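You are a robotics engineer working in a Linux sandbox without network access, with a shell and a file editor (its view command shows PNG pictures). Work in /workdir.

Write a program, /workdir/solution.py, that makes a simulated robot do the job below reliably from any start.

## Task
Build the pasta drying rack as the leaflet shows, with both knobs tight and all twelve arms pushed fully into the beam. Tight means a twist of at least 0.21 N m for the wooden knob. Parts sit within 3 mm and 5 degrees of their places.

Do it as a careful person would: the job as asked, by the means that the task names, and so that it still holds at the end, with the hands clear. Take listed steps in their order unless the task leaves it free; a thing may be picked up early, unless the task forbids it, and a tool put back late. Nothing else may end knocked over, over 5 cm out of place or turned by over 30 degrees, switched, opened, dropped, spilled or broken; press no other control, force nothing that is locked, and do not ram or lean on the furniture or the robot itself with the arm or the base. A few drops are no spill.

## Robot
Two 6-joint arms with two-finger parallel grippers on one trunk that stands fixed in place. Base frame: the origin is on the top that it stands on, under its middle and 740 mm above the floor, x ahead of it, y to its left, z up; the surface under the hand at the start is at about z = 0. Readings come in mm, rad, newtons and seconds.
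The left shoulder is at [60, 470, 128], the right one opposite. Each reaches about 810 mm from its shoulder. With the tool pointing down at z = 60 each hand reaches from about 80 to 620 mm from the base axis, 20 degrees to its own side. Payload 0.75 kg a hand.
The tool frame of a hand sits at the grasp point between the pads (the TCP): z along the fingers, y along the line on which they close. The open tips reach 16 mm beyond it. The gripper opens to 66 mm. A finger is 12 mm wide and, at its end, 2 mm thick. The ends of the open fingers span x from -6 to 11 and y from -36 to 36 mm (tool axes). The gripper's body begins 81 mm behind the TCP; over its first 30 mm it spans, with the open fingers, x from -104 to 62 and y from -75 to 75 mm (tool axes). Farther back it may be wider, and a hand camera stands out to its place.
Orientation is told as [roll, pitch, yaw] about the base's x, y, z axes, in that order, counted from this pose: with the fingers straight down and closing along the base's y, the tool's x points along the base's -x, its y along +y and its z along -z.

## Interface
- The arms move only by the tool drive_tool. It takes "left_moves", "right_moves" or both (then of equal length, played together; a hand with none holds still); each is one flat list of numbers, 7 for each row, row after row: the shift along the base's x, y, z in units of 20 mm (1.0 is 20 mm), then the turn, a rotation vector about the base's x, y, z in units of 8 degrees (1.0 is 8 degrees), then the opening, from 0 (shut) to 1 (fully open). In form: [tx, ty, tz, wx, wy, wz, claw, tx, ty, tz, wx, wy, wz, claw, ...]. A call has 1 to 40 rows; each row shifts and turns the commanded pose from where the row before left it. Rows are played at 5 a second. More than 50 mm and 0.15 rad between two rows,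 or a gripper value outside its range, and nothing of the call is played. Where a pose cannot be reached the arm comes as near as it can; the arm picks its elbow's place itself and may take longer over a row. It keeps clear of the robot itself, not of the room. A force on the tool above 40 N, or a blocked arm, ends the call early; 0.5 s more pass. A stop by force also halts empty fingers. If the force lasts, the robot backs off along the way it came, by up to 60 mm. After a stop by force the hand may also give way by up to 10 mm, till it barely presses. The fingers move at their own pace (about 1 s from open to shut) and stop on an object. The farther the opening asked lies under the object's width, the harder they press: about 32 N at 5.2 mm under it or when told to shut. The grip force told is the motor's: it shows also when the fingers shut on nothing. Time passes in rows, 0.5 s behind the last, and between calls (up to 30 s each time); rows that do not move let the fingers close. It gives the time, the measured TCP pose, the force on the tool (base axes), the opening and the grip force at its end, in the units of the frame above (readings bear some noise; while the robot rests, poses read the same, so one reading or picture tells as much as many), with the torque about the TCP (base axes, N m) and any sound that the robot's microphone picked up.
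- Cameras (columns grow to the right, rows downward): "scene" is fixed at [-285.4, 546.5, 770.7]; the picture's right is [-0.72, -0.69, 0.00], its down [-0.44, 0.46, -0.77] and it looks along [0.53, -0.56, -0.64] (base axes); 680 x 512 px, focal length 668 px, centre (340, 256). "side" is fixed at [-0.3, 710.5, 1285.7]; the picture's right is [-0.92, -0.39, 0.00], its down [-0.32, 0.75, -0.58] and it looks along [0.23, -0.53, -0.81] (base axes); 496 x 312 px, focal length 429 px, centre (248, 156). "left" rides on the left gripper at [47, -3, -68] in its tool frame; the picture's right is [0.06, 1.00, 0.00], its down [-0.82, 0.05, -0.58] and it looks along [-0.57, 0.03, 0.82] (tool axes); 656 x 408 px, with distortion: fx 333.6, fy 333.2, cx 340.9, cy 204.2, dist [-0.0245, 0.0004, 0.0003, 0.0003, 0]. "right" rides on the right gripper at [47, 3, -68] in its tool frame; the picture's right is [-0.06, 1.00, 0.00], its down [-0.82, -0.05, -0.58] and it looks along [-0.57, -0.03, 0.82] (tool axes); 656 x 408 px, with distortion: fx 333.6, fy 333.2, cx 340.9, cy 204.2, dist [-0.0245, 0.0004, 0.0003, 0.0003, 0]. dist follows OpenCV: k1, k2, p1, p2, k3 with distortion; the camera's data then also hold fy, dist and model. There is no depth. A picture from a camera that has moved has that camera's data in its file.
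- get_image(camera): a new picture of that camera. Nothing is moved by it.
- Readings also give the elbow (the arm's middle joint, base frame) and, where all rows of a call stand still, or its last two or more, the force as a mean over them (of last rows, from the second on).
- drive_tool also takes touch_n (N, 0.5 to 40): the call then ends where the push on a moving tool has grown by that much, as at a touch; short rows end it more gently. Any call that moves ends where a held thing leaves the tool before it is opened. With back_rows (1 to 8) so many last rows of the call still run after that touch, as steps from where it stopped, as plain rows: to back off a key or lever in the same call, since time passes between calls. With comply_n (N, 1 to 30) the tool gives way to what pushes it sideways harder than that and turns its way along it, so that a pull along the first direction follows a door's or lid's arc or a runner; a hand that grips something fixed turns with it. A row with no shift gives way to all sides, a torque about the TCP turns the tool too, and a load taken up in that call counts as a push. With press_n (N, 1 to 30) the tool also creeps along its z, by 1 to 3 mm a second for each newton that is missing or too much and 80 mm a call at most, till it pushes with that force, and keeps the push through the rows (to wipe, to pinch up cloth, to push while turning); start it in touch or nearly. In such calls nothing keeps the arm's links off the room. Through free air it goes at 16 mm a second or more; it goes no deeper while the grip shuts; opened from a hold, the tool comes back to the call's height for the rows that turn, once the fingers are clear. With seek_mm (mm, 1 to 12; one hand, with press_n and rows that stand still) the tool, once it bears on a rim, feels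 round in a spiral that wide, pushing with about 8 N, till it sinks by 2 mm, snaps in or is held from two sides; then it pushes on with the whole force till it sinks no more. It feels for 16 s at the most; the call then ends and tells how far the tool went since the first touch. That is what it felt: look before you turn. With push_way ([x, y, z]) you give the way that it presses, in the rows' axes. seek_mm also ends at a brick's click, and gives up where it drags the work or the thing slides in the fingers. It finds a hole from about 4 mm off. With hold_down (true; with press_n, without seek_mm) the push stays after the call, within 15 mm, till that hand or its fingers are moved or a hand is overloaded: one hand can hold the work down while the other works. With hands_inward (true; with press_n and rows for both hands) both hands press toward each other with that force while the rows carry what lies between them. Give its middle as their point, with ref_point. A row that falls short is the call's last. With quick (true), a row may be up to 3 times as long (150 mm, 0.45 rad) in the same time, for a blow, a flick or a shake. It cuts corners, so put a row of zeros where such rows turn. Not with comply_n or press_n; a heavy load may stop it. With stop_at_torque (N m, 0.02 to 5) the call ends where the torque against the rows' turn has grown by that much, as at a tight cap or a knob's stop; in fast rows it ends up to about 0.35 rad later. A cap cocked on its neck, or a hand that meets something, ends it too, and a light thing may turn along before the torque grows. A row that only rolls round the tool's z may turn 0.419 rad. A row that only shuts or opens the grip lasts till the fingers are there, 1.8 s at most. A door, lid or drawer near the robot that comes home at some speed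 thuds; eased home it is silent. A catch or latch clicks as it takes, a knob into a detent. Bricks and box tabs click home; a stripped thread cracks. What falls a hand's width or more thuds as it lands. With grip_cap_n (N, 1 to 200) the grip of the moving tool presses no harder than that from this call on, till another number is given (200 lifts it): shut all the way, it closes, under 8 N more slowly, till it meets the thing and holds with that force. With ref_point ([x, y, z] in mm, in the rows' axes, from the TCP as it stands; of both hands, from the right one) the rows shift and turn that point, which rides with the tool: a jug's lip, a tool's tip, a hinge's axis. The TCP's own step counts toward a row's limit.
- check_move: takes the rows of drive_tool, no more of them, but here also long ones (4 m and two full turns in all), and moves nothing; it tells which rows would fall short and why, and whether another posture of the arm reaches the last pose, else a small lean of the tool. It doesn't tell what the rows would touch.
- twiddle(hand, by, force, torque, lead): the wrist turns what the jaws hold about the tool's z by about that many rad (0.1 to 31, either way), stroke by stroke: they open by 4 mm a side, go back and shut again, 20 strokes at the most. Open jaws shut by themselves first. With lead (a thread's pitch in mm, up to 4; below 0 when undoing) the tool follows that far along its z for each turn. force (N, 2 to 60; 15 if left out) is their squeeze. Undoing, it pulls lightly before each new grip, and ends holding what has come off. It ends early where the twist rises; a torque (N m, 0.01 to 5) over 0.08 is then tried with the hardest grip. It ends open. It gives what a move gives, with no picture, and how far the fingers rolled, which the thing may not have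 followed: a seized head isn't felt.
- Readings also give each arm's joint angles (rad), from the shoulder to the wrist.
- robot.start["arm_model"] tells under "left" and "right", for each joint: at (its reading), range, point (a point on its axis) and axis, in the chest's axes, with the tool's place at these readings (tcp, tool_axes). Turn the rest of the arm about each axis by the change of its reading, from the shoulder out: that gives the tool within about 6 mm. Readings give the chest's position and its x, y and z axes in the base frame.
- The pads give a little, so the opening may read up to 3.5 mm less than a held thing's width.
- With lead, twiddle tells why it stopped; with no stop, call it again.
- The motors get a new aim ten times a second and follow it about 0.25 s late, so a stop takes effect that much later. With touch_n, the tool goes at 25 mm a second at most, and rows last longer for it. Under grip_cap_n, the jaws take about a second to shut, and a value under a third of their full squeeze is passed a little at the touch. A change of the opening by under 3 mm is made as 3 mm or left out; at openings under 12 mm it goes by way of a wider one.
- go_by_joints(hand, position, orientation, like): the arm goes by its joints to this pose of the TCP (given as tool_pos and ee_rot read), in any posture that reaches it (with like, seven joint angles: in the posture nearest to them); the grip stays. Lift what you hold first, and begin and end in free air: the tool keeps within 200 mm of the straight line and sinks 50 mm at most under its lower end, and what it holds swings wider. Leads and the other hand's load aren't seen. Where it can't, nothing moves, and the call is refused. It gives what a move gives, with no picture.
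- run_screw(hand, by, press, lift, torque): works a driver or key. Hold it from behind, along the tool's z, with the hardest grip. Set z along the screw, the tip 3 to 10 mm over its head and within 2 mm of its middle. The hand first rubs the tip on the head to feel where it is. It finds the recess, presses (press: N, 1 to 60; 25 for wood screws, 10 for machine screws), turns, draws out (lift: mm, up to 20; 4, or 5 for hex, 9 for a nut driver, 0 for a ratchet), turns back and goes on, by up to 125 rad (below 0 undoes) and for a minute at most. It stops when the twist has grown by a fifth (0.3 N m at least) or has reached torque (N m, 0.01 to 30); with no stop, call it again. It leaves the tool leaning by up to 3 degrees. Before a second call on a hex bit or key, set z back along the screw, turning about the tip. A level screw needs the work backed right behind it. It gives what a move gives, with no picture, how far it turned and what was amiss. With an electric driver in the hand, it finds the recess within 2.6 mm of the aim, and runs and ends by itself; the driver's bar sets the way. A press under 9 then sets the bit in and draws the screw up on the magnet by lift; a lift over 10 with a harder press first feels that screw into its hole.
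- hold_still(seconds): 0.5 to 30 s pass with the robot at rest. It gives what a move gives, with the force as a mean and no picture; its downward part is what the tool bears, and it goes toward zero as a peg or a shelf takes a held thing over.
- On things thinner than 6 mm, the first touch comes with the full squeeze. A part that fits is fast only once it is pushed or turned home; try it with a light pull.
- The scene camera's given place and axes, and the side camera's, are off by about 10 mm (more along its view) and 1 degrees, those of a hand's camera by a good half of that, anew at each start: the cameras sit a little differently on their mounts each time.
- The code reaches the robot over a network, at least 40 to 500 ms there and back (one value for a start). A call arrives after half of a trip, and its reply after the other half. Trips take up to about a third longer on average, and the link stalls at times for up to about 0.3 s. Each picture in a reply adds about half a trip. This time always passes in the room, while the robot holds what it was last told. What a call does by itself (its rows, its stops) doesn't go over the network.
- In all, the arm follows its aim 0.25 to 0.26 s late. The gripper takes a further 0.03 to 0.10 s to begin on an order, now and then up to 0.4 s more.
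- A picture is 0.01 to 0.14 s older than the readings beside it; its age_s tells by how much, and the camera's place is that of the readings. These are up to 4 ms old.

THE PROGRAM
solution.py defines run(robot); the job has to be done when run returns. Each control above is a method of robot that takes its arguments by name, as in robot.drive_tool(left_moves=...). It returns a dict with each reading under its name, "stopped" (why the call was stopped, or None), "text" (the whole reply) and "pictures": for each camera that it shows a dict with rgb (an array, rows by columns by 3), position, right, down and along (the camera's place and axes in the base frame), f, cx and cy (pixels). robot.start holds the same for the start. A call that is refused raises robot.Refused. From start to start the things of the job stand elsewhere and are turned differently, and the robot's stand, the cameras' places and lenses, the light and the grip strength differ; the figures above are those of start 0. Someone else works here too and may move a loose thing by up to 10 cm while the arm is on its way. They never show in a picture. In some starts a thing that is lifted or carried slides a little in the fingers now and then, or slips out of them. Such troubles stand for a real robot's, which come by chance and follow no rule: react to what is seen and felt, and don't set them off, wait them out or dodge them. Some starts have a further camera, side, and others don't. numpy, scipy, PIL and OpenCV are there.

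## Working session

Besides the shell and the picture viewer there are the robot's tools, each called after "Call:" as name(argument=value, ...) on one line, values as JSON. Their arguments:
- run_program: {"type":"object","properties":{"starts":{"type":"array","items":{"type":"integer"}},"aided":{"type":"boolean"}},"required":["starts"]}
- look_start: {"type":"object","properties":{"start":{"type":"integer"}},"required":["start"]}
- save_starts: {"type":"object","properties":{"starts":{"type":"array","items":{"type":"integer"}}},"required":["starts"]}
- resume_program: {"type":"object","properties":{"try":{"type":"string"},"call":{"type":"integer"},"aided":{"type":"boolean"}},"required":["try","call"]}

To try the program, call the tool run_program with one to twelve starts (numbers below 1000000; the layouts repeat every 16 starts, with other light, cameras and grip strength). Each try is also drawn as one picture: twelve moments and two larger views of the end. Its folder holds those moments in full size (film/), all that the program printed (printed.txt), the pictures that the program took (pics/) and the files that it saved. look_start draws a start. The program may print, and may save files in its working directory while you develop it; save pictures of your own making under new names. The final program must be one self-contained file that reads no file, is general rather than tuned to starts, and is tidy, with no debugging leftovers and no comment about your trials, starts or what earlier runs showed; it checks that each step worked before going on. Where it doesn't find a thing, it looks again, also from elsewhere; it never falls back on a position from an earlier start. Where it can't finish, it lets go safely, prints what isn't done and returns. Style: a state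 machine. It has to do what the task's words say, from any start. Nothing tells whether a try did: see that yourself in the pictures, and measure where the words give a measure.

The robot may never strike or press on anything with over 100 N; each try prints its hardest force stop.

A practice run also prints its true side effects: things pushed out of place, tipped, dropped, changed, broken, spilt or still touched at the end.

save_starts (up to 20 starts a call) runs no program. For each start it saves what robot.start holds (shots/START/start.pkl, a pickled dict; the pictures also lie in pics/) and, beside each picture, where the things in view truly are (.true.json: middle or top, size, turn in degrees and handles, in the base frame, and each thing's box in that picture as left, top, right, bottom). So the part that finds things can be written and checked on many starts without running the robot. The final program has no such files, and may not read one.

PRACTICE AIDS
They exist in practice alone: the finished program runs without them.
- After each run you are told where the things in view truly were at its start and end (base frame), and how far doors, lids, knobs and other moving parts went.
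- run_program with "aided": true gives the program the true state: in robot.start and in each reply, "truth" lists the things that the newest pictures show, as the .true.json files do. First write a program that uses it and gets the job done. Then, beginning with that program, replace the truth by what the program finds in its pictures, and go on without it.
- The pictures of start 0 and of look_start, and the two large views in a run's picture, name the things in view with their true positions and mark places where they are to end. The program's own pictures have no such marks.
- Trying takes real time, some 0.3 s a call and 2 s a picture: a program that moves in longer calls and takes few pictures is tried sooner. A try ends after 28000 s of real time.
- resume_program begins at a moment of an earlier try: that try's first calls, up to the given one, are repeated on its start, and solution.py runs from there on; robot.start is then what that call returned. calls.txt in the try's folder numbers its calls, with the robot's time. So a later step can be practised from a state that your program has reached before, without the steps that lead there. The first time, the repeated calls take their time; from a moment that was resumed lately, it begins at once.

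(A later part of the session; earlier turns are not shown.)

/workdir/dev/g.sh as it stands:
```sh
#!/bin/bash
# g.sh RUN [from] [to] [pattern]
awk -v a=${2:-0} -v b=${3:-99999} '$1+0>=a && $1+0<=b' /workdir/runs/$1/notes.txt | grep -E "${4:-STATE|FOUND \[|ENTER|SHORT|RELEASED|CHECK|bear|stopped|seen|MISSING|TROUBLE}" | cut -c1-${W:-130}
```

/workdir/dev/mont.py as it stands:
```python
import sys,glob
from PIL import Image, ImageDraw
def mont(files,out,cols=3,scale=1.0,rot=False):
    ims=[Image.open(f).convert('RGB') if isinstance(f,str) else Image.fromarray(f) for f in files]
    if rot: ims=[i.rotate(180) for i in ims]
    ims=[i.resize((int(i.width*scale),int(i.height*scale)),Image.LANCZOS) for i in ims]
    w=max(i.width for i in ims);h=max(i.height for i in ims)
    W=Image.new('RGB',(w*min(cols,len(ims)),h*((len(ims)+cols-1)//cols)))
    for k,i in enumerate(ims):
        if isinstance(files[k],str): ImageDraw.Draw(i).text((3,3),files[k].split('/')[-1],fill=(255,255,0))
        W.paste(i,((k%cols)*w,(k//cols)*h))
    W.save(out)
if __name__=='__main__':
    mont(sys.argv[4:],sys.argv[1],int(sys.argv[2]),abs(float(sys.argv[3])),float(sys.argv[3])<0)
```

```bash
cd /workdir && W=150 dev/g.sh 048_start20 416 447 "STATE|ENTER|SHORT|CHECK|bear|seen|TROUBLE"; ls runs/048_start20 | grep -E "^v04[2-6]"; ls runs/048_start20/film
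```

```text
416 STATE insert beam 4
420   seen [1.7 1.6 28.4 | 2.1 18.9 -1.7]
423   seen [2.5 -0.1 10.5 | 0.2 19.9 -0.2]
424   bear [ 2.5  0.  -1.5] (0, 20, 0) (0, 0, -1) [2.2 -0.4 -1.0 | -0.0 19.7 0.1]
425   bear [ 0.5  2.  -1.5] (0, 20, 0) (0, 0, -1) [-0.2 1.3 -1.1 | -0.3 20.0 0.4]
426   bear [-2.5 -2.  -2. ] (0, 20, 0) (-0.2, 0, -1) [-3.4 -2.3 -2.1 | -0.3 19.9 0.3]
427   bear [-6  0 -2] (0, 20, 0) (-0.3, 0, -1) [-6.5 -0.8 -2.5 | -0.4 19.8 0.3]
428   bear [-6  0 -3] (0, 0, 0) (-0.3, 0, -1) [-6.7 -1.1 -3.5 | -0.4 0.2 0.3]
429   bear [-5.   0.  -3.5] (0, 0, 2) (0, 0, -1) [-6.0 -1.2 -3.5 | -0.3 -0.1 2.1]
430   bear [-5.   0.  -3.5] (0, 0, -2) (0, 0, -1) [-5.5 -0.7 -4.1 | -0.6 -0.3 -1.7]
431   bear [ 0  0 -6] (0, 0, 0) (0, 0, -2) [-0.8 -1.8 -7.8 | -0.8 -0.4 -0.1]
433   seen [-0.0 -2.5 -8.0 | -1.0 -0.3 0.7]
433 ENTER beam [-0.0 -2.5 -8.0 | -1.0 -0.3 0.7]
434   bear [ -0.  -1. -12.] (0, 0, 0) (0, 0, -1.0) [-1.1 -1.6 -12.7 | -0.3 -0.1 -0.2]
435   bear [ -0.5  -0.7 -16.7] (0, 0, 0) (0, 0, -1.0) [-1.4 -1.3 -16.8 | -0.3 -0.2 -0.0]
436   bear [ -0.6  -0.5 -20.8] (0, 0, 0) (0, 0, -1.0) [-1.2 -1.4 -21.0 | -0.2 -0.2 0.2]
437   bear [ -0.5  -0.6 -25. ] (0, 0, 0) (0, 0, -1.0) [-1.6 -1.3 -24.8 | -0.2 -0.2 0.1]
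438   bear [ -0.6  -0.5 -28.8] (0, 0, 0) (0, 0, -1.0) [-1.7 -1.2 -28.7 | -0.2 -0.2 0.2]
439   bear [ -0.7  -0.5 -32.7] (0, 0, 0) (0, 0, -1.0) [-2.2 -1.4 -32.9 | -0.2 -0.2 0.2]
440   bear [ -0.9  -0.5 -36.9] (0, 0, 0) (0, 0, -1.0) [-2.1 -1.4 -37.0 | -0.2 -0.3 0.2]
441   bear [ -0.9  -0.6 -41. ] (0, 0, 0) (0, 0, -1.0) [-1.9 -1.4 -38.5 | -0.1 0.1 -0.1]
442   bear [ -0.8  -0.6 -41. ] (0, 0, 0) (0, 0, -5.0) [-0.7 -3.5 -38.7 | -0.9 0.6 -0.2]
444   seen [0.2 -2.2 -38.6 | -0.9 0.8 -1.2]
444 SHORT 1.4184044357329952
444 STATE fasten beam 4
447 STATE check beam 4
v0420_right.jpg
v0422_left.jpg
v0423_right.jpg
v0432_left.jpg
v0433_right.jpg
v0443_left.jpg
v0444_right.jpg
v0449_left.jpg
v0452_right.jpg
v0455_left.jpg
v0458_right.jpg
v0460_right.jpg
v0467_left.jpg
00_0s.png
01_45s.png
02_101s.png
03_148s.png
04_216s.png
05_300s.png
06_468s.png
07_649s.png
08_811s.png
09_953s.png
10_1179s.png
11_1378s.png
```

```bash
cd /workdir && d=runs/048_start20; python3 dev/mont.py tmp/m.png 2 1.0 $d/v0422_left.jpg $d/v0423_right.jpg $d/v0432_left.jpg $d/v0433_right.jpg $d/v0443_left.jpg $d/v0444_right.jpg
```

```text
(no output)
```

View /workdir/tmp/m.png

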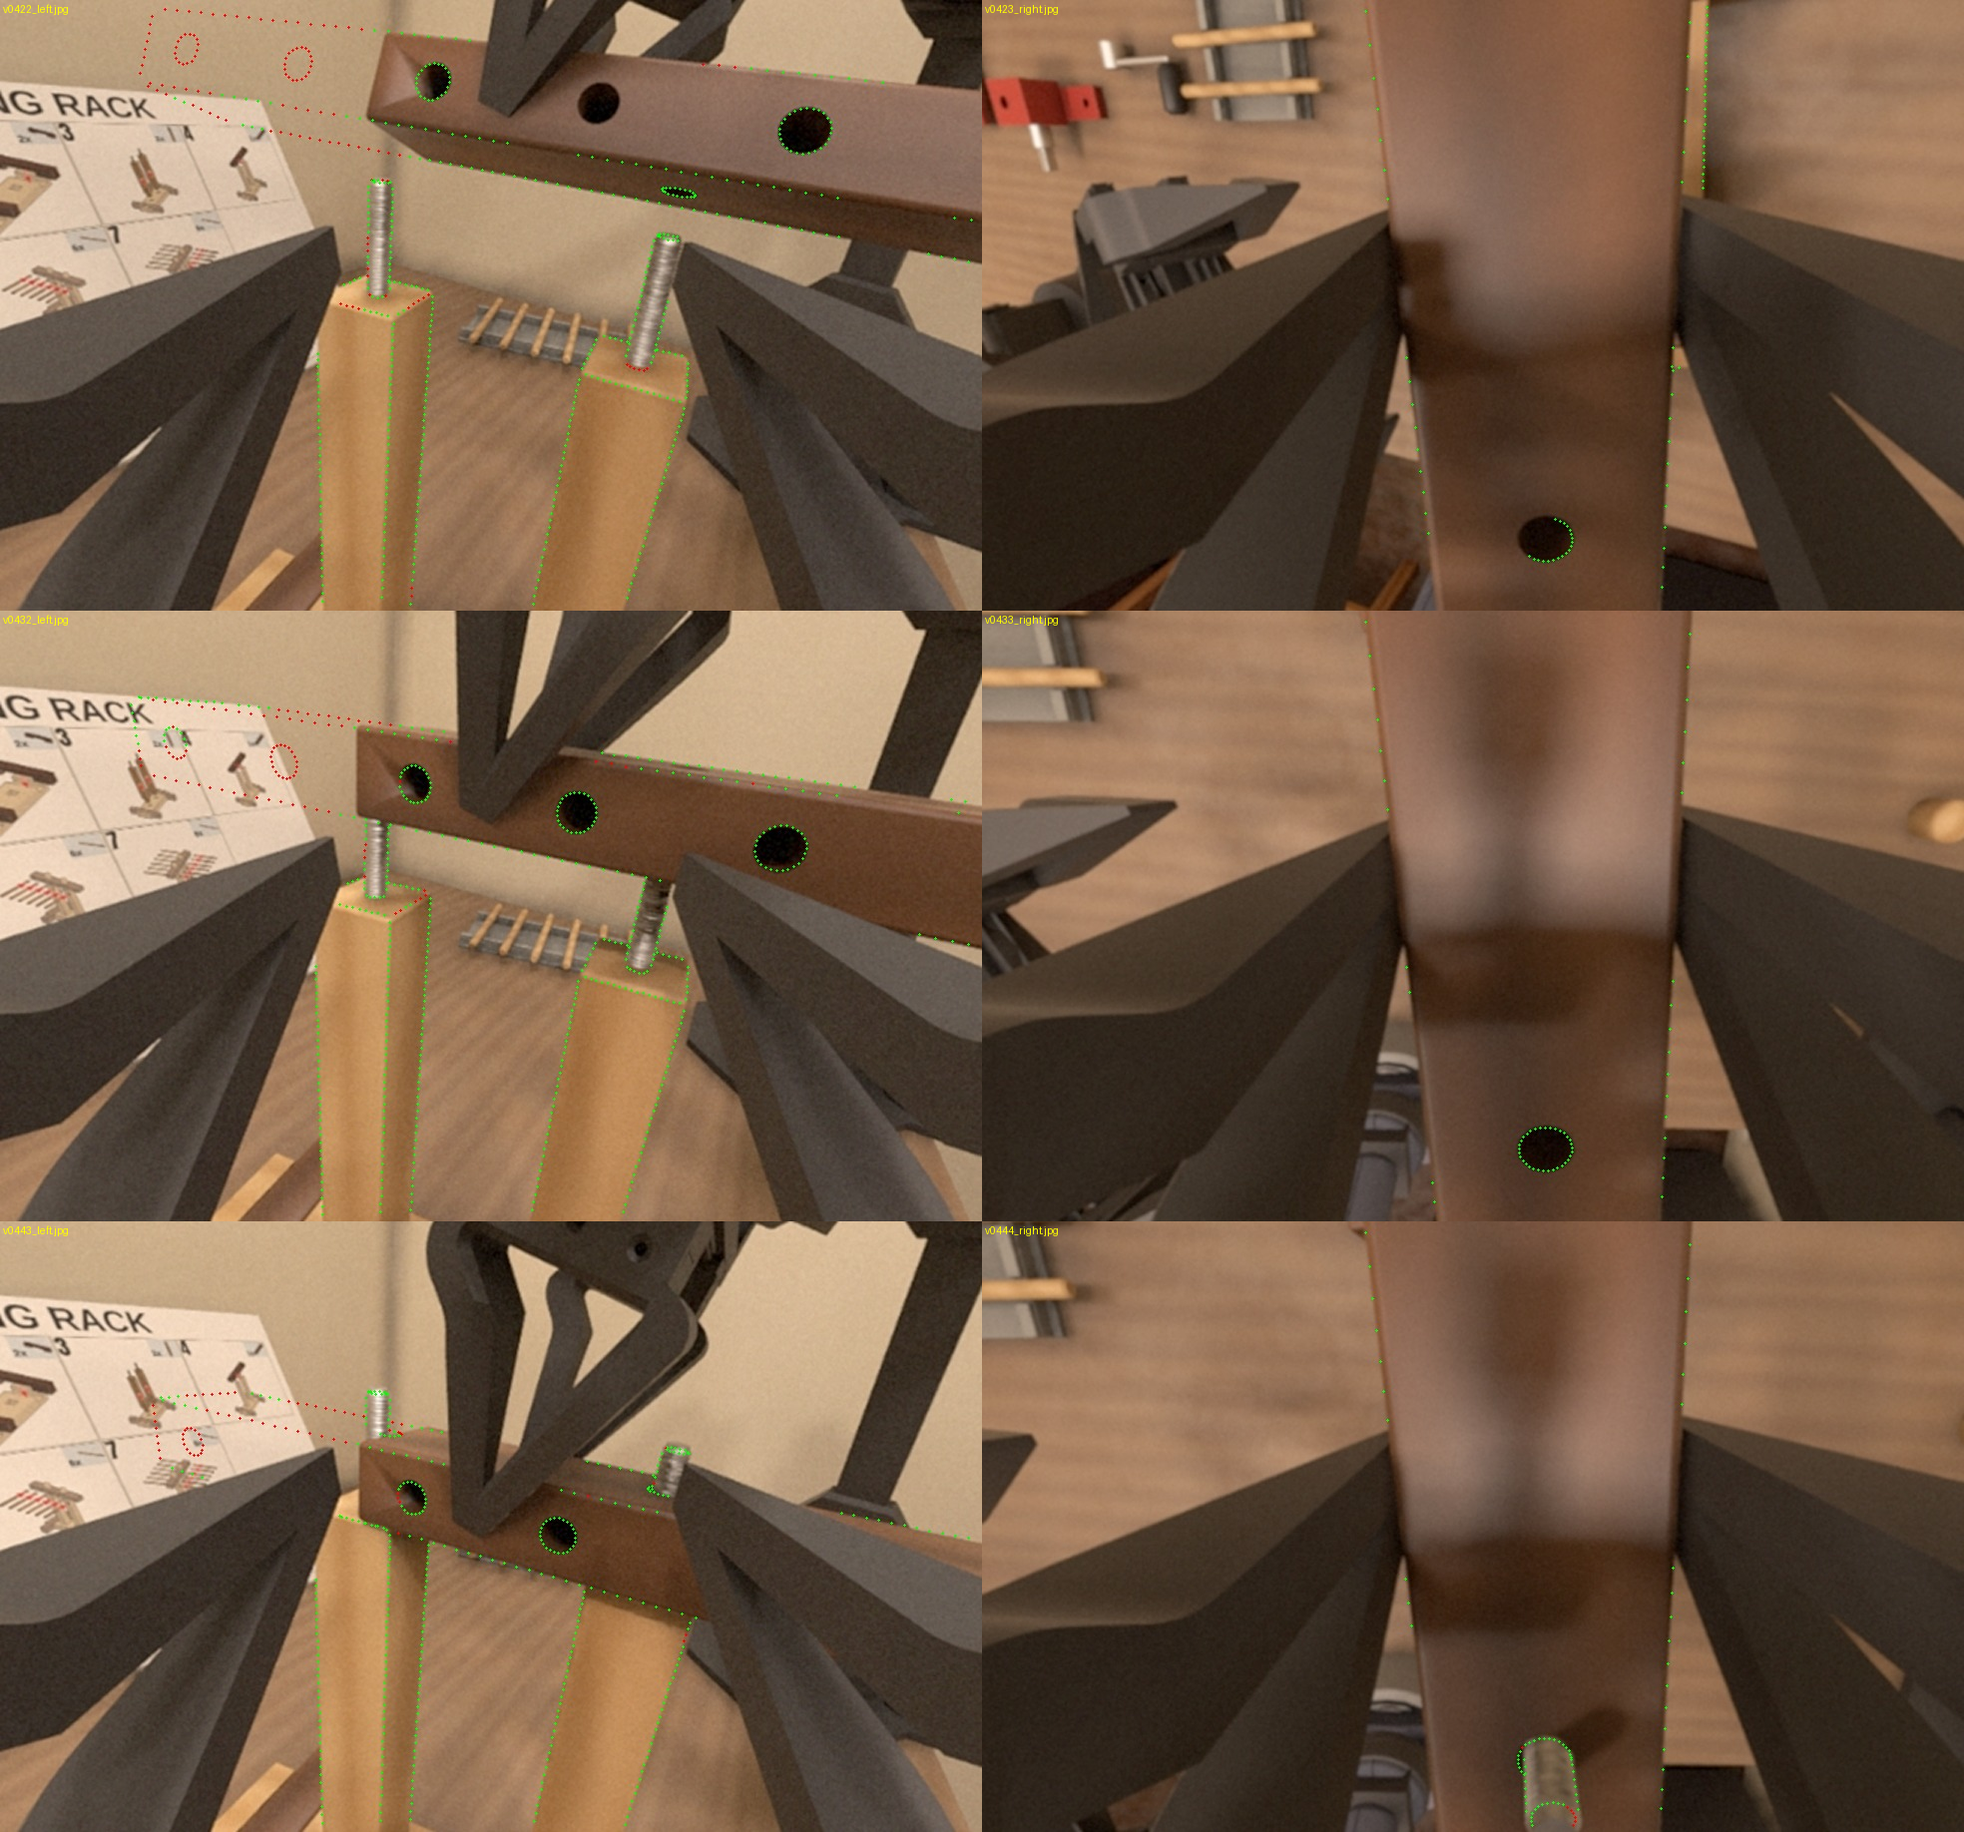

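```bash
cd /workdir && W=170 dev/g.sh 048_start20 0 424 "beam" | cut -c1-170 | head -50; d=runs/048_start20; ls $d | grep -E "^v0(38|39|40|41)"
```

```text
0   candidate scene beam [209. 103.  13.] s0.94 p0.97 fill 1.00 warm 0.96 spill 0.00 lighter -0.13 share 1.00 FOUND
6   follow right beam 11 n120 s0.99 p1.00 e1.00 ok  [-0.6 0.2 0.2 | 0.2 -0.1 0.2] chi 7
13   follow left beam 11 n82 s0.99 p1.00 e1.00 ok  [-1.6 -0.1 2.0 | 0.2 0.2 0.3] chi 13
15   follow left beam 11 n151 s0.99 p1.00 e1.00 ok  [1.0 -0.4 -0.0 | -0.7 -0.1 0.0] chi 9
21   follow left beam 11 n152 s0.98 p0.99 e1.00 ok  [3.0 -0.8 2.5 | -0.0 -0.4 -0.0] chi 7
32   follow right beam 11 n54 s0.92 p0.89 e1.00 ok  [1.1 0.1 -0.5 | 0.1 -0.0 0.0] chi 7
37   follow right beam 11 n166 s1.00 p1.00 e1.00 ok  [-0.2 0.2 -1.2 | 0.0 -0.0 -0.1] chi 5
131   follow right beam 11 n146 s0.98 p0.99 e1.00 ok  [0.2 0.3 -1.0 | 0.0 -0.1 0.0] chi 6
200   follow left beam 11 n199 s0.98 p0.97 e1.00 ok  [1.9 1.0 0.5 | 0.2 -0.1 -0.2] chi 7
205   follow left beam 11 n219 s0.97 p0.98 e1.00 ok  [0.7 0.9 -1.8 | 0.2 -0.1 -0.1] chi 3
208   follow right beam 11 n163 s0.98 p0.96 e1.00 ok  [0.0 -1.2 -1.8 | -0.3 -0.2 -0.2] chi 12
210   follow right beam 11 n96 s0.97 p0.95 e1.00 ok  [0.5 -0.0 0.6 | 0.1 0.0 0.1] chi 5
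222   follow right beam 11 n38 s0.82 p0.82 e9.00 ok  [-0.0 -0.0 -0.1 | 0.0 -0.1 0.0] chi 1
232   follow right beam 11 n57 s0.95 p0.89 e9.00 ok  [0.2 -0.1 -0.7 | 0.0 -0.1 -0.0] chi 8
235   follow right beam 11 n28 s0.88 p0.89 e9.00 ok  [-0.2 -0.3 -0.6 | -0.1 0.1 -0.0] chi 4
238   follow right beam 11 n44 s0.83 p0.91 e9.00 ok  [0.0 0.0 0.2 | 0.1 0.0 -0.0] chi 2
248   follow right beam 11 n69 s0.94 p0.97 e9.00 ok  [0.2 0.1 -0.2 | 0.0 -0.1 -0.0] chi 9
253   follow right beam 11 n165 s0.94 p0.96 e0.78 ok  [0.2 -0.3 0.4 | 0.1 0.1 0.2] chi 6
263   follow right beam 11 n182 s0.98 p0.98 e1.00 ok  [0.2 0.6 -0.3 | 0.1 0.1 -0.2] chi 3
265   follow right beam 11 n157 s0.93 p0.90 e1.00 ok  [-0.2 0.5 0.4 | 0.1 0.1 -0.1] chi 3
267   follow right beam 11 n138 s0.86 p0.79 e0.83 ok  [-0.6 0.3 -0.8 | -0.1 0.0 0.1] chi 6
282   follow right beam 11 n62 s0.94 p1.00 e1.00 ok  [-0.5 -0.1 0.1 | 0.1 -0.1 0.1] chi 6
322   follow right beam 11 n74 s0.92 p0.96 e9.00 ok  [-0.3 0.5 -0.1 | -0.2 0.1 0.0] chi 4
324   follow right beam 11 n45 s0.91 p0.98 e9.00 ok  [0.1 -0.0 0.1 | -0.1 -0.0 0.0] chi 3
357 STATE shift_rack beam 4
374   follow right beam 11 n42 s0.98 p0.95 e1.00 ok  [-0.1 0.9 1.1 | 0.2 0.1 0.0] chi 3
376   follow right beam 11 n61 s0.97 p0.93 e1.00 ok  [-0.3 0.3 0.2 | 0.1 0.0 0.1] chi 1
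378   follow right beam 11 n80 s0.98 p0.96 e1.00 ok  [-0.3 0.3 -0.0 | 0.1 0.1 0.0] chi 2
380   follow right beam 11 n78 s0.96 p0.94 e9.00 ok  [0.2 0.2 0.0 | 0.1 -0.0 -0.0] chi 1
382   follow right beam 11 n74 s0.97 p0.99 e9.00 ok  [0.0 -0.0 -0.1 | 0.0 0.1 -0.0] chi 1
384   follow right beam 11 n79 s0.98 p1.00 e9.00 ok  [-0.2 0.1 0.3 | 0.1 -0.0 0.0] chi 1
388   follow right beam 11 n145 s1.00 p1.00 e1.00 ok  [0.0 -0.2 -0.1 | 0.0 -0.0 -0.0] chi 1
388 STATE choose beam 4
388 STATE set_aside beam 4
391   follow left beam 11 n135 s0.93 p0.97 e1.00 ok  [0.0 0.3 -0.1 | 0.0 0.0 0.1] chi 1
393   follow left beam 11 n97 s0.98 p0.96 e1.00 ok  [-0.0 -0.1 1.3 | 0.0 0.0 -0.2] chi 8
395   follow left beam 11 n84 s1.00 p1.00 e1.00 ok  [0.0 -0.0 0.6 | 0.0 -0.0 -0.1] chi 2
400   follow left beam 11 n70 s1.00 p1.00 e1.00 ok  [-0.2 -0.0 0.2 | 0.0 -0.3 -0.1] chi 0
405   follow left beam 11 n119 s0.98 p0.97 e1.00 ok  [0.4 0.6 0.3 | -0.0 0.0 -0.2] chi 3
405 STATE choose beam 4
405 STATE fetch beam 4
408   follow right beam 11 n122 s0.87 p0.84 e0.72 ok WIDER [16.9 -1.1 -6.6 | 0.0 2.5 1.2] chi 13
410   follow right beam 11 n93 s0.98 p0.98 e1.00 ok WIDER [1.3 -0.0 6.2 | 0.0 -0.5 -0.4] chi 1
412   follow right beam 11 n80 s0.95 p0.95 e1.00 ok  [0.3 0.2 -0.2 | -0.0 -0.2 -0.0] chi 1
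416 STATE insert beam 4
419   follow left beam 11 n200 s0.67 p0.70 e0.21 ok  [0.1 -0.6 0.9 | -0.6 -2.0 -0.2] chi 7
420   follow right beam 11 n45 s1.00 p1.00 e1.00 ok  [0.0 -0.0 0.3 | 0.1 0.1 0.4] chi 4
422   follow left beam 11 n268 s0.66 p0.64 e0.11 ok  [-0.3 -0.7 -0.6 | 0.1 -0.1 -0.3] chi 4
423   follow right beam 11 n52 s1.00 p1.00 e1.00 ok  [0.1 0.0 0.1 | 0.0 0.0 0.1] chi 2
v0380_right.jpg
v0382_right.jpg
v0384_right.jpg
v0388_right.jpg
v0391_left.jpg
v0393_left.jpg
v0395_left.jpg
v0400_left.jpg
v0405_left.jpg
v0408_right.jpg
v0410_right.jpg
v0412_right.jpg
v0419_left.jpg
```

```bash
cd /workdir && cat src/c_match.py
```

```text
from b_shapes import *  # dev


# ---------------------------------------------------------------- fitting shapes to pictures

class View:
    """A picture freed of lens distortion, with maps of its edges."""

    BINS = 8

    def __init__(self, picture):
        self.f = float(picture['f'])
        self.centre = np.array([picture['cx'], picture['cy']], float) - 0.5
        rgb = np.ascontiguousarray(picture['rgb'], dtype=np.uint8)
        self.h, self.w = rgb.shape[:2]
        if picture.get('dist') is not None:
            ideal = np.array([[self.f, 0, self.centre[0]], [0, self.f, self.centre[1]], [0, 0, 1]])
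            real = ideal.copy()
            real[1, 1] = picture.get('fy', self.f)
            maps = cv2.initUndistortRectifyMap(real, np.array(picture['dist'], float), None, ideal,
                                               (self.w, self.h), cv2.CV_32FC1)
            rgb = cv2.remap(rgb, *maps, cv2.INTER_CUBIC, borderMode=cv2.BORDER_REPLICATE)
        self.rgb = rgb
        self.given = pose(Rotation.from_matrix(
            np.array([picture['right'], picture['down'], picture['along']], float).T).as_matrix(), picture['position'])
        self.smooth = cv2.GaussianBlur(rgb.astype(np.float32), (0, 0), 0.7)
        self.floor = 0.2 * float(np.percentile(self.smooth[::4, ::4], 80)) + 2
        self.hidden = np.zeros((self.h, self.w), bool)
        self.maps = {}

    def project(self, points):
        return points[..., :2] / np.maximum(points[..., 2:], 1.0) * self.f + self.centre

    def shows(self, pixels, border=4):
        u, v = np.round(pixels).astype(int).T
        inside = (u >= border) & (u < self.w - border) & (v >= border) & (v < self.h - border)
        return inside & ~self.hidden[np.clip(v, 0, self.h - 1), np.clip(u, 0, self.w - 1)]

    def profiles(self, outline, offsets):
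        """The colours at these offsets across each point of an outline."""
        normals, tangents = outline.normals[:, None, None], outline.normals[:, None, None, ::-1] * [1, -1]
        grid = outline.pixels[:, None, None] + offsets[:, None, None] * normals + np.array([[-1.4], [0], [1.4]]) * tangents
        found = cv2.remap(self.smooth, grid.reshape(len(grid), -1, 2).astype(np.float32), None, cv2.INTER_CUBIC,
                          borderMode=cv2.BORDER_REPLICATE)
        return found.reshape(grid.shape[:-1] + (3,)).mean(2)

    def edge_map(self, reach):
        """For each edge direction, how strong an edge lies within about `reach` pixels."""
        if not self.maps:
            tone = np.log(cv2.GaussianBlur(self.smooth, (0, 0), 0.8) + self.floor)
            gx, gy = (cv2.Sobel(tone, cv2.CV_32F, *d, scale=1 / 8) for d in ((1, 0), (0, 1)))
            xx, yy, xy = (gx * gx).mean(2), (gy * gy).mean(2), (gx * gy).mean(2)
            power = np.hypot(xx - yy, 2 * xy) + 1e-12
            strength = power / (power + 0.02 ** 2) * np.sqrt(power / cv2.dilate(power, np.ones((3, 3))))
            strength[self.hidden] = 0
            cos2, sin2 = (xx - yy) / power, 2 * xy / power
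            self.maps[0] = [(strength * np.maximum(cos2 * np.cos(a) + sin2 * np.sin(a), 0) ** 4).astype(np.float32)
                            for a in np.arange(self.BINS) * 2 * np.pi / self.BINS]
        if reach not in self.maps:
            kernel = np.ones((reach // 2 * 2 + 1,) * 2)
            stack = np.array([cv2.GaussianBlur(cv2.dilate(m, kernel), (0, 0), 0.5 * reach) for m in self.maps[0]])
            stack[:, self.hidden] = stack[:, [0, -1], :] = stack[:, :, [0, -1]] = 0.3
            self.maps[reach] = stack
        return self.maps[reach]

    def edges_near(self, outline, reach):
        """Offsets and strengths of the edges beside each point of an outline."""
        offsets = np.arange(-reach - 1, reach + 1.01, 0.5)
        profile = self.profiles(outline, offsets)
        slope = profile[:, 2:] - profile[:, :-2]
        size = np.sqrt((slope ** 2).mean(2))
        size[slope.sum(2) * outline.polarity[:, None] > 0] = 0
        before, here, after = size[:, :-2], size[:, 1:-1], size[:, 2:]
        place = offsets[2:-2] + 0.25 * (after - before) / np.maximum(2 * here - before - after, 1e-6)
        contrast = ((slope[:, 1:-1] / (profile[:, 2:-2] + self.floor)) ** 2).mean(2)
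        peak = (here > before) & (here >= after)
        return np.where(peak, place, 99.0), peak * contrast / (contrast + 0.025 ** 2)

    def bears_out(self, outline):
        """Which points of an outline lie on a step in colour that their neighbours share, unlike mere grain."""
        offsets, order = np.arange(-6, 6.01, 0.5), np.arange(outline.count)
        near = (outline.edge[:, None] == outline.edge) & (np.abs(order[:, None] - order) <= 2)
        profile = np.tensordot(near / near.sum(1, keepdims=True), np.log(np.abs(self.profiles(outline, offsets)) + self.floor), 1)
        size = np.sqrt(((profile[:, 4:] - profile[:, :-4]) ** 2).mean(2))
        peak = size[:, 1:-1] >= np.maximum(np.maximum(size[:, :-2], size[:, 2:]), 0.045)
        return (peak & (np.abs(offsets[3:-3]) < 1.3 + 1.5 * outline.bias[:, None])).any(1)


def blocked(shape, eye, points, slack=0.6):
    """Whether the shape's solids stand between the eye and each point (all in the shape's axes)."""
    rays = points - eye
    rays[np.abs(rays) < 1e-9] = 1e-9
    out = np.zeros(len(points), bool)
    for low, high in shape.boxes:
        t0, t1 = (low + slack - eye) / rays, (high - slack - eye) / rays
        enter, leave = np.minimum(t0, t1).max(1), np.maximum(t0, t1).min(1)
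        out |= (enter < leave) & (enter < 1) & (leave > 0)
    for a, b, radius in shape.rods:
        axis = unit(b - a)
        along, start = rays @ axis + 1e-9, (eye - a) @ axis
        across, offset = rays - along[:, None] * axis, eye - a - start * axis
        qa, qb = (across ** 2).sum(1) + 1e-9, across @ offset
        root = np.sqrt(np.maximum(qb ** 2 - qa * (offset @ offset - (radius - slack) ** 2), 0))
        t0, t1 = (slack - start) / along, (norm(b - a) - slack - start) / along
        enter = np.maximum((-qb - root) / qa, np.minimum(t0, t1))
        leave = np.minimum((-qb + root) / qa, np.maximum(t0, t1))
        out |= (enter < leave) & (enter < 1) & (leave > 0)
    return out


def outline_points(shape, eye, f, spacing=4.0):
    """Points on the edges that face the eye: places, tangents, dark sides and edge numbers."""
    groups = []

    def straight(a, b, dark):
        ra, rb = norm(a - eye), norm(b - eye)
        count = min(int(norm((a - eye) / ra - (b - eye) / rb) * f / spacing), 70)
        if count >= 1:
            t = (np.arange(count) + 1) / (count + 1)
            t = t * ra / (t * ra + (1 - t) * rb)
            groups.append((a + t[:, None] * (b - a), np.tile(unit(b - a), (count, 1)), np.tile(dark, (count, 1))))

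    for a, b, n1, n2, dark in shape.lines:
        if max(n1 @ (eye - a), n2 @ (eye - a)) >= 0:
            straight(a, b, dark)
    for a, b, ra, rb in shape.cones:
        axis = unit(b - a)
        height = (eye - a) @ axis
        toward = eye - a - height * axis
        lean = (ra + (rb - ra) * height / norm(b - a)) / max(norm(toward), 1e-6)
        if abs(lean) < 1:
            for s in (-1, 1):
                out = lean * unit(toward) + s * np.sqrt(1 - lean ** 2) * skew(axis) @ unit(toward)
                straight(a + ra * out, b + rb * out, np.zeros(3))
    for centre, axis, radius, slopes, hole in shape.rings:
        if hole and axis @ unit(eye - centre) < 0.2:
            continue
        count = int(np.clip(2 * np.pi * radius * f / norm(eye - centre) / 3, 8, 48))
        angle = np.arange(count) * 2 * np.pi / count
        u = unit(skew(axis) @ [0.6, 0.5, 0.62])
        out = np.outer(np.cos(angle), u) + np.outer(np.sin(angle), skew(axis) @ u)
        one, two = (np.cos(s) * (out @ (eye - centre) - radius) + np.sin(s) * axis @ (eye - centre) > 0 for s in slopes)
        out = out[one | two if slopes[1] - slopes[0] > 1 else one ^ two]   # a blunt edge shows only in the outline
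        groups.append((centre + radius * out, out @ skew(axis).T, -out * hole))
    if not groups:
        return np.zeros((0, 3)), np.zeros((0, 3)), np.zeros((0, 3)), np.zeros(0, int)
    points, tangents, dark = (np.concatenate(part) for part in zip(*groups))
    return points, tangents, dark, np.repeat(np.arange(len(groups)), [len(g[0]) for g in groups])


class Outline:
    """The visible edge points of a shape at pose T in a camera's axes, and how they move with T."""

    def __init__(self, view, shape, T, others=()):
        eye = inv(T)[:3, 3]
        points, tangents, dark, edge = outline_points(shape, eye, view.f)
        seen = apply(T, points)
        keep = (seen[:, 2] > 25) & view.shows(view.project(seen)) & ~blocked(shape, eye, points)
        for other, back in others:
            keep[keep] = ~blocked(other, back[:3, 3], apply(back, seen[keep]), 0.2)
        self.points, self.edge, seen = points[keep], edge[keep], seen[keep]
        self.count = len(seen)
        crosswise = (np.abs(points[:, 0]) > 70) & (np.abs(tangents[:, 0]) < 0.1)
        self.end = (np.sign(points[:, 0]) * np.where(dark.any(1), np.abs(points[:, 2]) > 12, crosswise))[keep]
        self.pixels = view.project(seen)
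        self.bias = np.hypot(0.22, 0.13 * view.f / seen[:, 2])   # pixels by which a whole edge may show amiss
        lens = np.zeros((self.count, 2, 3))
        lens[:, 0, 0] = lens[:, 1, 1] = view.f / seen[:, 2]
        lens[:, :, 2] = -view.f * seen[:, :2] / seen[:, 2:] ** 2
        lens = lens @ T[:3, :3]
        self.motion = np.concatenate([lens, np.cross(self.points[:, None], lens)], 2)
        along = np.einsum('nij,nj->ni', lens, tangents[keep])
        self.normals = along[:, ::-1] * [-1, 1] / np.maximum(norm(along, axis=1, keepdims=True), 1e-9)
        self.polarity = np.sign(np.einsum('ni,nij,nj->n', self.normals, lens, dark[keep]))
        self.jacobian = np.einsum('ni,nij->nj', self.normals, self.motion)


class Fit:
    """A fitted pose T, with the measurement `rows @ xi = values` about it.

    `support` is the share of the outline that lies on any edge, however faint. `proof` is the share that the picture
    bears out, and `ends` the same for each end in view of a long part, which alone tell a slide along it."""

    def __init__(self, T, rows=None, values=None, count=0, support=0.0, score=-np.inf):
        self.T, self.rows, self.values = T, rows, values
        self.count, self.support, self.score, self.proof, self.ends = count, support, score, 0.0, []

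    def proven(self, whole, ends=0.0):
        return self.proof > whole and min(self.ends, default=1) >= ends


def root(covariance):
    values, vectors = np.linalg.eigh(covariance)
    return vectors * np.sqrt(np.maximum(values, 1e-14))


def search(view, shape, T, covariance, others, rng, keep=3):
    """The best distinct poses of an annealed random search within the covariance."""
    outline = Outline(view, shape, T, others)
    if outline.count < 8:
        return []
    pick = rng.permutation(outline.count)[:220]
    scale = root(covariance)
    motion = (outline.motion[pick] @ scale).reshape(-1, 6)
    _, sizes, axes = np.linalg.svd(motion / np.sqrt(len(pick)), full_matrices=False)
    if sizes[0] < 1.0:
        return []
    scale, motion = scale @ axes.T, (motion @ axes.T).astype(np.float32)
    normals = outline.normals[pick]
    bins = np.round(np.arctan2(normals[:, 1], normals[:, 0]) / np.pi * View.BINS).astype(int) % View.BINS
    origin = (outline.pixels[pick] + 0.5).astype(np.float32)
    tries = rng.normal(size=(3000 if sizes[0] > 8 else 800, 6)) * np.where(sizes > 1, 1.3, 0.5)
    for reach in [r for r in (12, 6, 6, 3, 3, 1, 1) if r <= max(sizes[0], 3)]:
        pixels = (origin + (tries.astype(np.float32) @ motion.T).reshape(len(tries), -1, 2)).astype(np.int32)
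        votes = view.edge_map(reach)[bins, np.clip(pixels[..., 1], 0, view.h - 1),
                                     np.clip(pixels[..., 0], 0, view.w - 1)].mean(1)
        ranked = tries[np.argsort(0.004 * (tries ** 2).sum(1) - votes)[:300]]
        best = []
        while len(ranked) and len(best) < 10:
            best.append(ranked[0])
            ranked = ranked[norm((ranked - ranked[0]) * sizes, axis=1) > max(reach, 3)]
        jitter = rng.normal(size=(len(best), 70, 6)) * np.minimum(0.5 * reach / sizes, 0.5)
        jitter[:, 0] = 0
        tries = (np.array(best)[:, None] + jitter).reshape(-1, 6)
    return [T @ step(scale @ z) for z in best[:keep]]


def refine(view, shape, start, expected, covariance, others):
    """Draws the shape's edges onto the picture's, from a pose within a few pixels."""
    T, pull = start, np.linalg.inv(covariance)
    for reach, widths in ((7, (3.0, 2.2, 1.6)), (4, (1.5, 1.1, 0.9)), (3, (0.8, 0.7, 0.7))):
        outline = Outline(view, shape, T, others)
        if outline.count < 8:
            return Fit(T)
        places, strengths = view.edges_near(outline, reach)
        J, xi, prior = outline.jacobian, np.zeros(6), between(T, expected)
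        for width in widths:
            votes = strengths ** 2 * np.exp(-0.5 * ((places - (J @ xi)[:, None]) / width) ** 2)
            total = votes.sum(1)
            aim, trust = (votes * places).sum(1) / (total + 1e-12), total / (total + 0.1)
            shared = np.bincount(outline.edge, trust)[outline.edge]
            weight = trust / (0.45 ** 2 + outline.bias ** 2 * shared)
            xi = np.linalg.solve(J.T @ (weight[:, None] * J) + pull, J.T @ (weight * aim) + pull @ prior)
        T = T @ step(xi)
    hit = (strengths * np.exp(-0.5 * (places - (J @ xi)[:, None]) ** 2 / (0.9 + 2 * outline.bias[:, None] ** 2))).max(1)
    support = float(np.minimum(hit / 0.5, 1).mean())
    off = between(expected, T)
    fit = Fit(T, np.sqrt(weight)[:, None] * J, np.sqrt(weight) * (aim - J @ xi), outline.count, support,
              (support + hit.mean() - 0.6) * outline.count / (outline.count + 25) - 0.006 * off @ pull @ off)
    fit.outline, fit.residual, fit.trust, fit.hit = outline, aim - J @ xi, trust, hit  # dev
    return fit


def match(view, shape, expected, covariance, others=()):
    """The pose of a shape in a camera's axes that suits both the picture and the expectation."""
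    starts = search(view, shape, expected, covariance, others, np.random.default_rng(0))
    fits = [refine(view, shape, start, expected, covariance, others) for start in starts + [expected]]
    fit = max(fits, key=lambda fit: fit.score)
    outline = Outline(view, shape, fit.T, others)
    if fit.count and outline.count:
        shown = view.bears_out(outline)
        fit.proof = shown.mean()
        fit.ends = [shown[outline.end == end].mean() for end in (-1, 1) if np.sum(outline.end == end) > 2]
        fit.outline, fit.hit = outline, shown  # dev
    return fit
```

```bash
cd /workdir && d=runs/048_start20; python3 dev/mont.py tmp/m.png 2 0.7 $d/v0405_left.jpg $d/v0408_right.jpg $d/v0410_right.jpg $d/v0412_right.jpg; cat dev/harness.py | head -120
```

```text
# ================= dev harness
import pickle, time, sys, io, base64, zlib, traceback, types, os
np.set_printoptions(precision=2, suppress=True, linewidth=200)
class Dev:
    out = None; n = 0; log = []; view = None; im = None; truth = []; save_pics = True
def say(*a):
    if Dev.out is None: Dev.out = open('notes.txt', 'w')
    print(Dev.n, *a, file=Dev.out, flush=True)
def flush_picture():
    if Dev.im is not None and Dev.save_pics:
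        cv2.imwrite('v%04d_%s.jpg' % (Dev.at, Dev.view.name), Dev.im[..., ::-1], [cv2.IMWRITE_JPEG_QUALITY, 92])
    Dev.im = None
def paint(v, fit, good=(0, 255, 0)):
    if Dev.view is not v or Dev.im is None:
        flush_picture(); Dev.view = v; Dev.at = Dev.n
        Dev.im = cv2.resize((255 * (v.rgb / 255.) ** .75).astype(np.uint8), None, fx=1.5, fy=1.5, interpolation=cv2.INTER_CUBIC)
    if fit.count:
        for (u, w), h in zip(v.project(apply(fit.T, fit.outline.points)), fit.hit):
            cv2.circle(Dev.im, (int(round((u + .5) * 1.5 - .5)), int(round((w + .5) * 1.5 - .5))), 1, good if h > .3 else (255, 0, 0), -1)
def six(xi): return '[%.1f %.1f %.1f | %.1f %.1f %.1f]' % (*xi[:3], *(np.asarray(xi[3:]) / DEG))
def note(what, *a):
    if what == 'follow':
        v, part, fit, T, steady, wider = a
        paint(v, fit, (0, 255, 0) if steady else (255, 160, 0))
        say('  follow', v.name, part.kind, part.index.start // 6, 'n%d s%.2f p%.2f e%.2f' % (fit.count, fit.support, fit.proof, min(fit.ends, default=9)), 'ok' if steady else 'NO', 'WIDER' * bool(wider), six(between(T, fit.T)),
            'chi %.0f' % v.belief.surprise(v.camera, part, fit, v.noise(part.kind, T)) if fit.count else '')
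    elif what == 'fingers':
        v, hand, fit, T = a; paint(v, fit, (0, 200, 255))
        say('  fingers', hand.name, 'n%d s%.2f' % (fit.count, fit.support), six(between(T, fit.T)))
    elif what == 'candidate':
        v, kind, fit, rest, image = a; ok = fit.count and v.convincing(kind, fit, image)
        if ok: paint(v, fit, (255, 255, 255))
        if fit.support > .7: say('  candidate', v.name, kind, rest[:3, 3].round(), 's%.2f p%.2f fill %.2f %s share %.2f' % (fit.support, fit.proof, v.filled(kind, fit.T, image), v.stats, v.share(SHAPES[kind], fit.T)[1]), 'FOUND' * bool(ok))
    elif what == 'settle':
        hand, miss, T = a; say('  settle', hand.name, six(np.r_[T[:3, :3] @ miss[:3], T[:3, :3] @ miss[3:]]))
    elif what == 'checkpoint': checkpoint(*a)
    else: say(what, *a)
class Pick(pickle.Pickler):
    def persistent_id(s, o):
        if isinstance(o, Rec): return 'robot'
        if isinstance(o, (type, types.FunctionType)) and globals().get(o.__name__) is o and o.__module__ == Dev.__module__: return o.__name__
def checkpoint(job, tag=''):
    b = io.BytesIO(); Pick(b, 1).dump(job)
    open('c%04d.pkl' % Dev.n, 'wb').write(zlib.compress(b.getvalue()))
def restore(blob, robot):
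    class Un(pickle.Unpickler):
        def persistent_load(s, k): return robot if k == 'robot' else globals()[k]
    return Un(io.BytesIO(zlib.decompress(blob))).load()
class Rec:
    def __init__(s, robot):
        s.robot = robot; s.start = robot.start; s.Refused = robot.Refused; s.add('start', {}, robot.start)
    def add(s, n, kw, r):
        e = {k: v for k, v in r.items() if k != 'pictures'}
        e['pictures'] = {c: dict(p, rgb=None) for c, p in r.get('pictures', {}).items()}
        Dev.log.append((Dev.n, n, kw, e))
        if r.get('truth'): Dev.truth = r['truth']
    def __getattr__(s, n):
        def f(**kw):
            Dev.n += 1
            r = getattr(s.robot, n)(**kw); s.add(n, kw, r)
            if n == 'get_image': say('picture', kw['camera']); return r
            hs = [h for h in ('left', 'right') if h + '_moves' in kw or kw.get('hand') == h]
            extra = [l for l in r['text'].split('\n') if not l.startswith(('left_', 'right_', 'clock', 'chest', 'truth')) and 'joints allow' not in l]
            say(n, {k: (len(v) // 7 if 'moves' in k else np.round(v, 2).tolist() if isinstance(v, (list, float)) else v) for k, v in kw.items()}, 't%.1f' % r['clock'],
                *['p%s F%s M%s gap%.1f' % (r[h + '_tool_pos'], r[h + '_ft_force'], r[h + '_torque'], r[h + '_finger_gap']) for h in hs], ' / '.join(extra)[:600])
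            return r
        return f
def run(robot):
    Dev.n = RESUME_AT
    robot = Rec(robot); t = time.time()
    try:
        main(robot, restore(base64.b85decode(RESUME), robot) if RESUME else None)
    except Exception:
        say(traceback.format_exc()); print(traceback.format_exc()[-700:])
    finally:
        flush_picture(); pickle.dump(Dev.log, open('log.pkl', 'wb'))
        print('calls', Dev.n, 'real %.0f s, cpu %.0f s' % (time.time() - t, time.process_time()))
```

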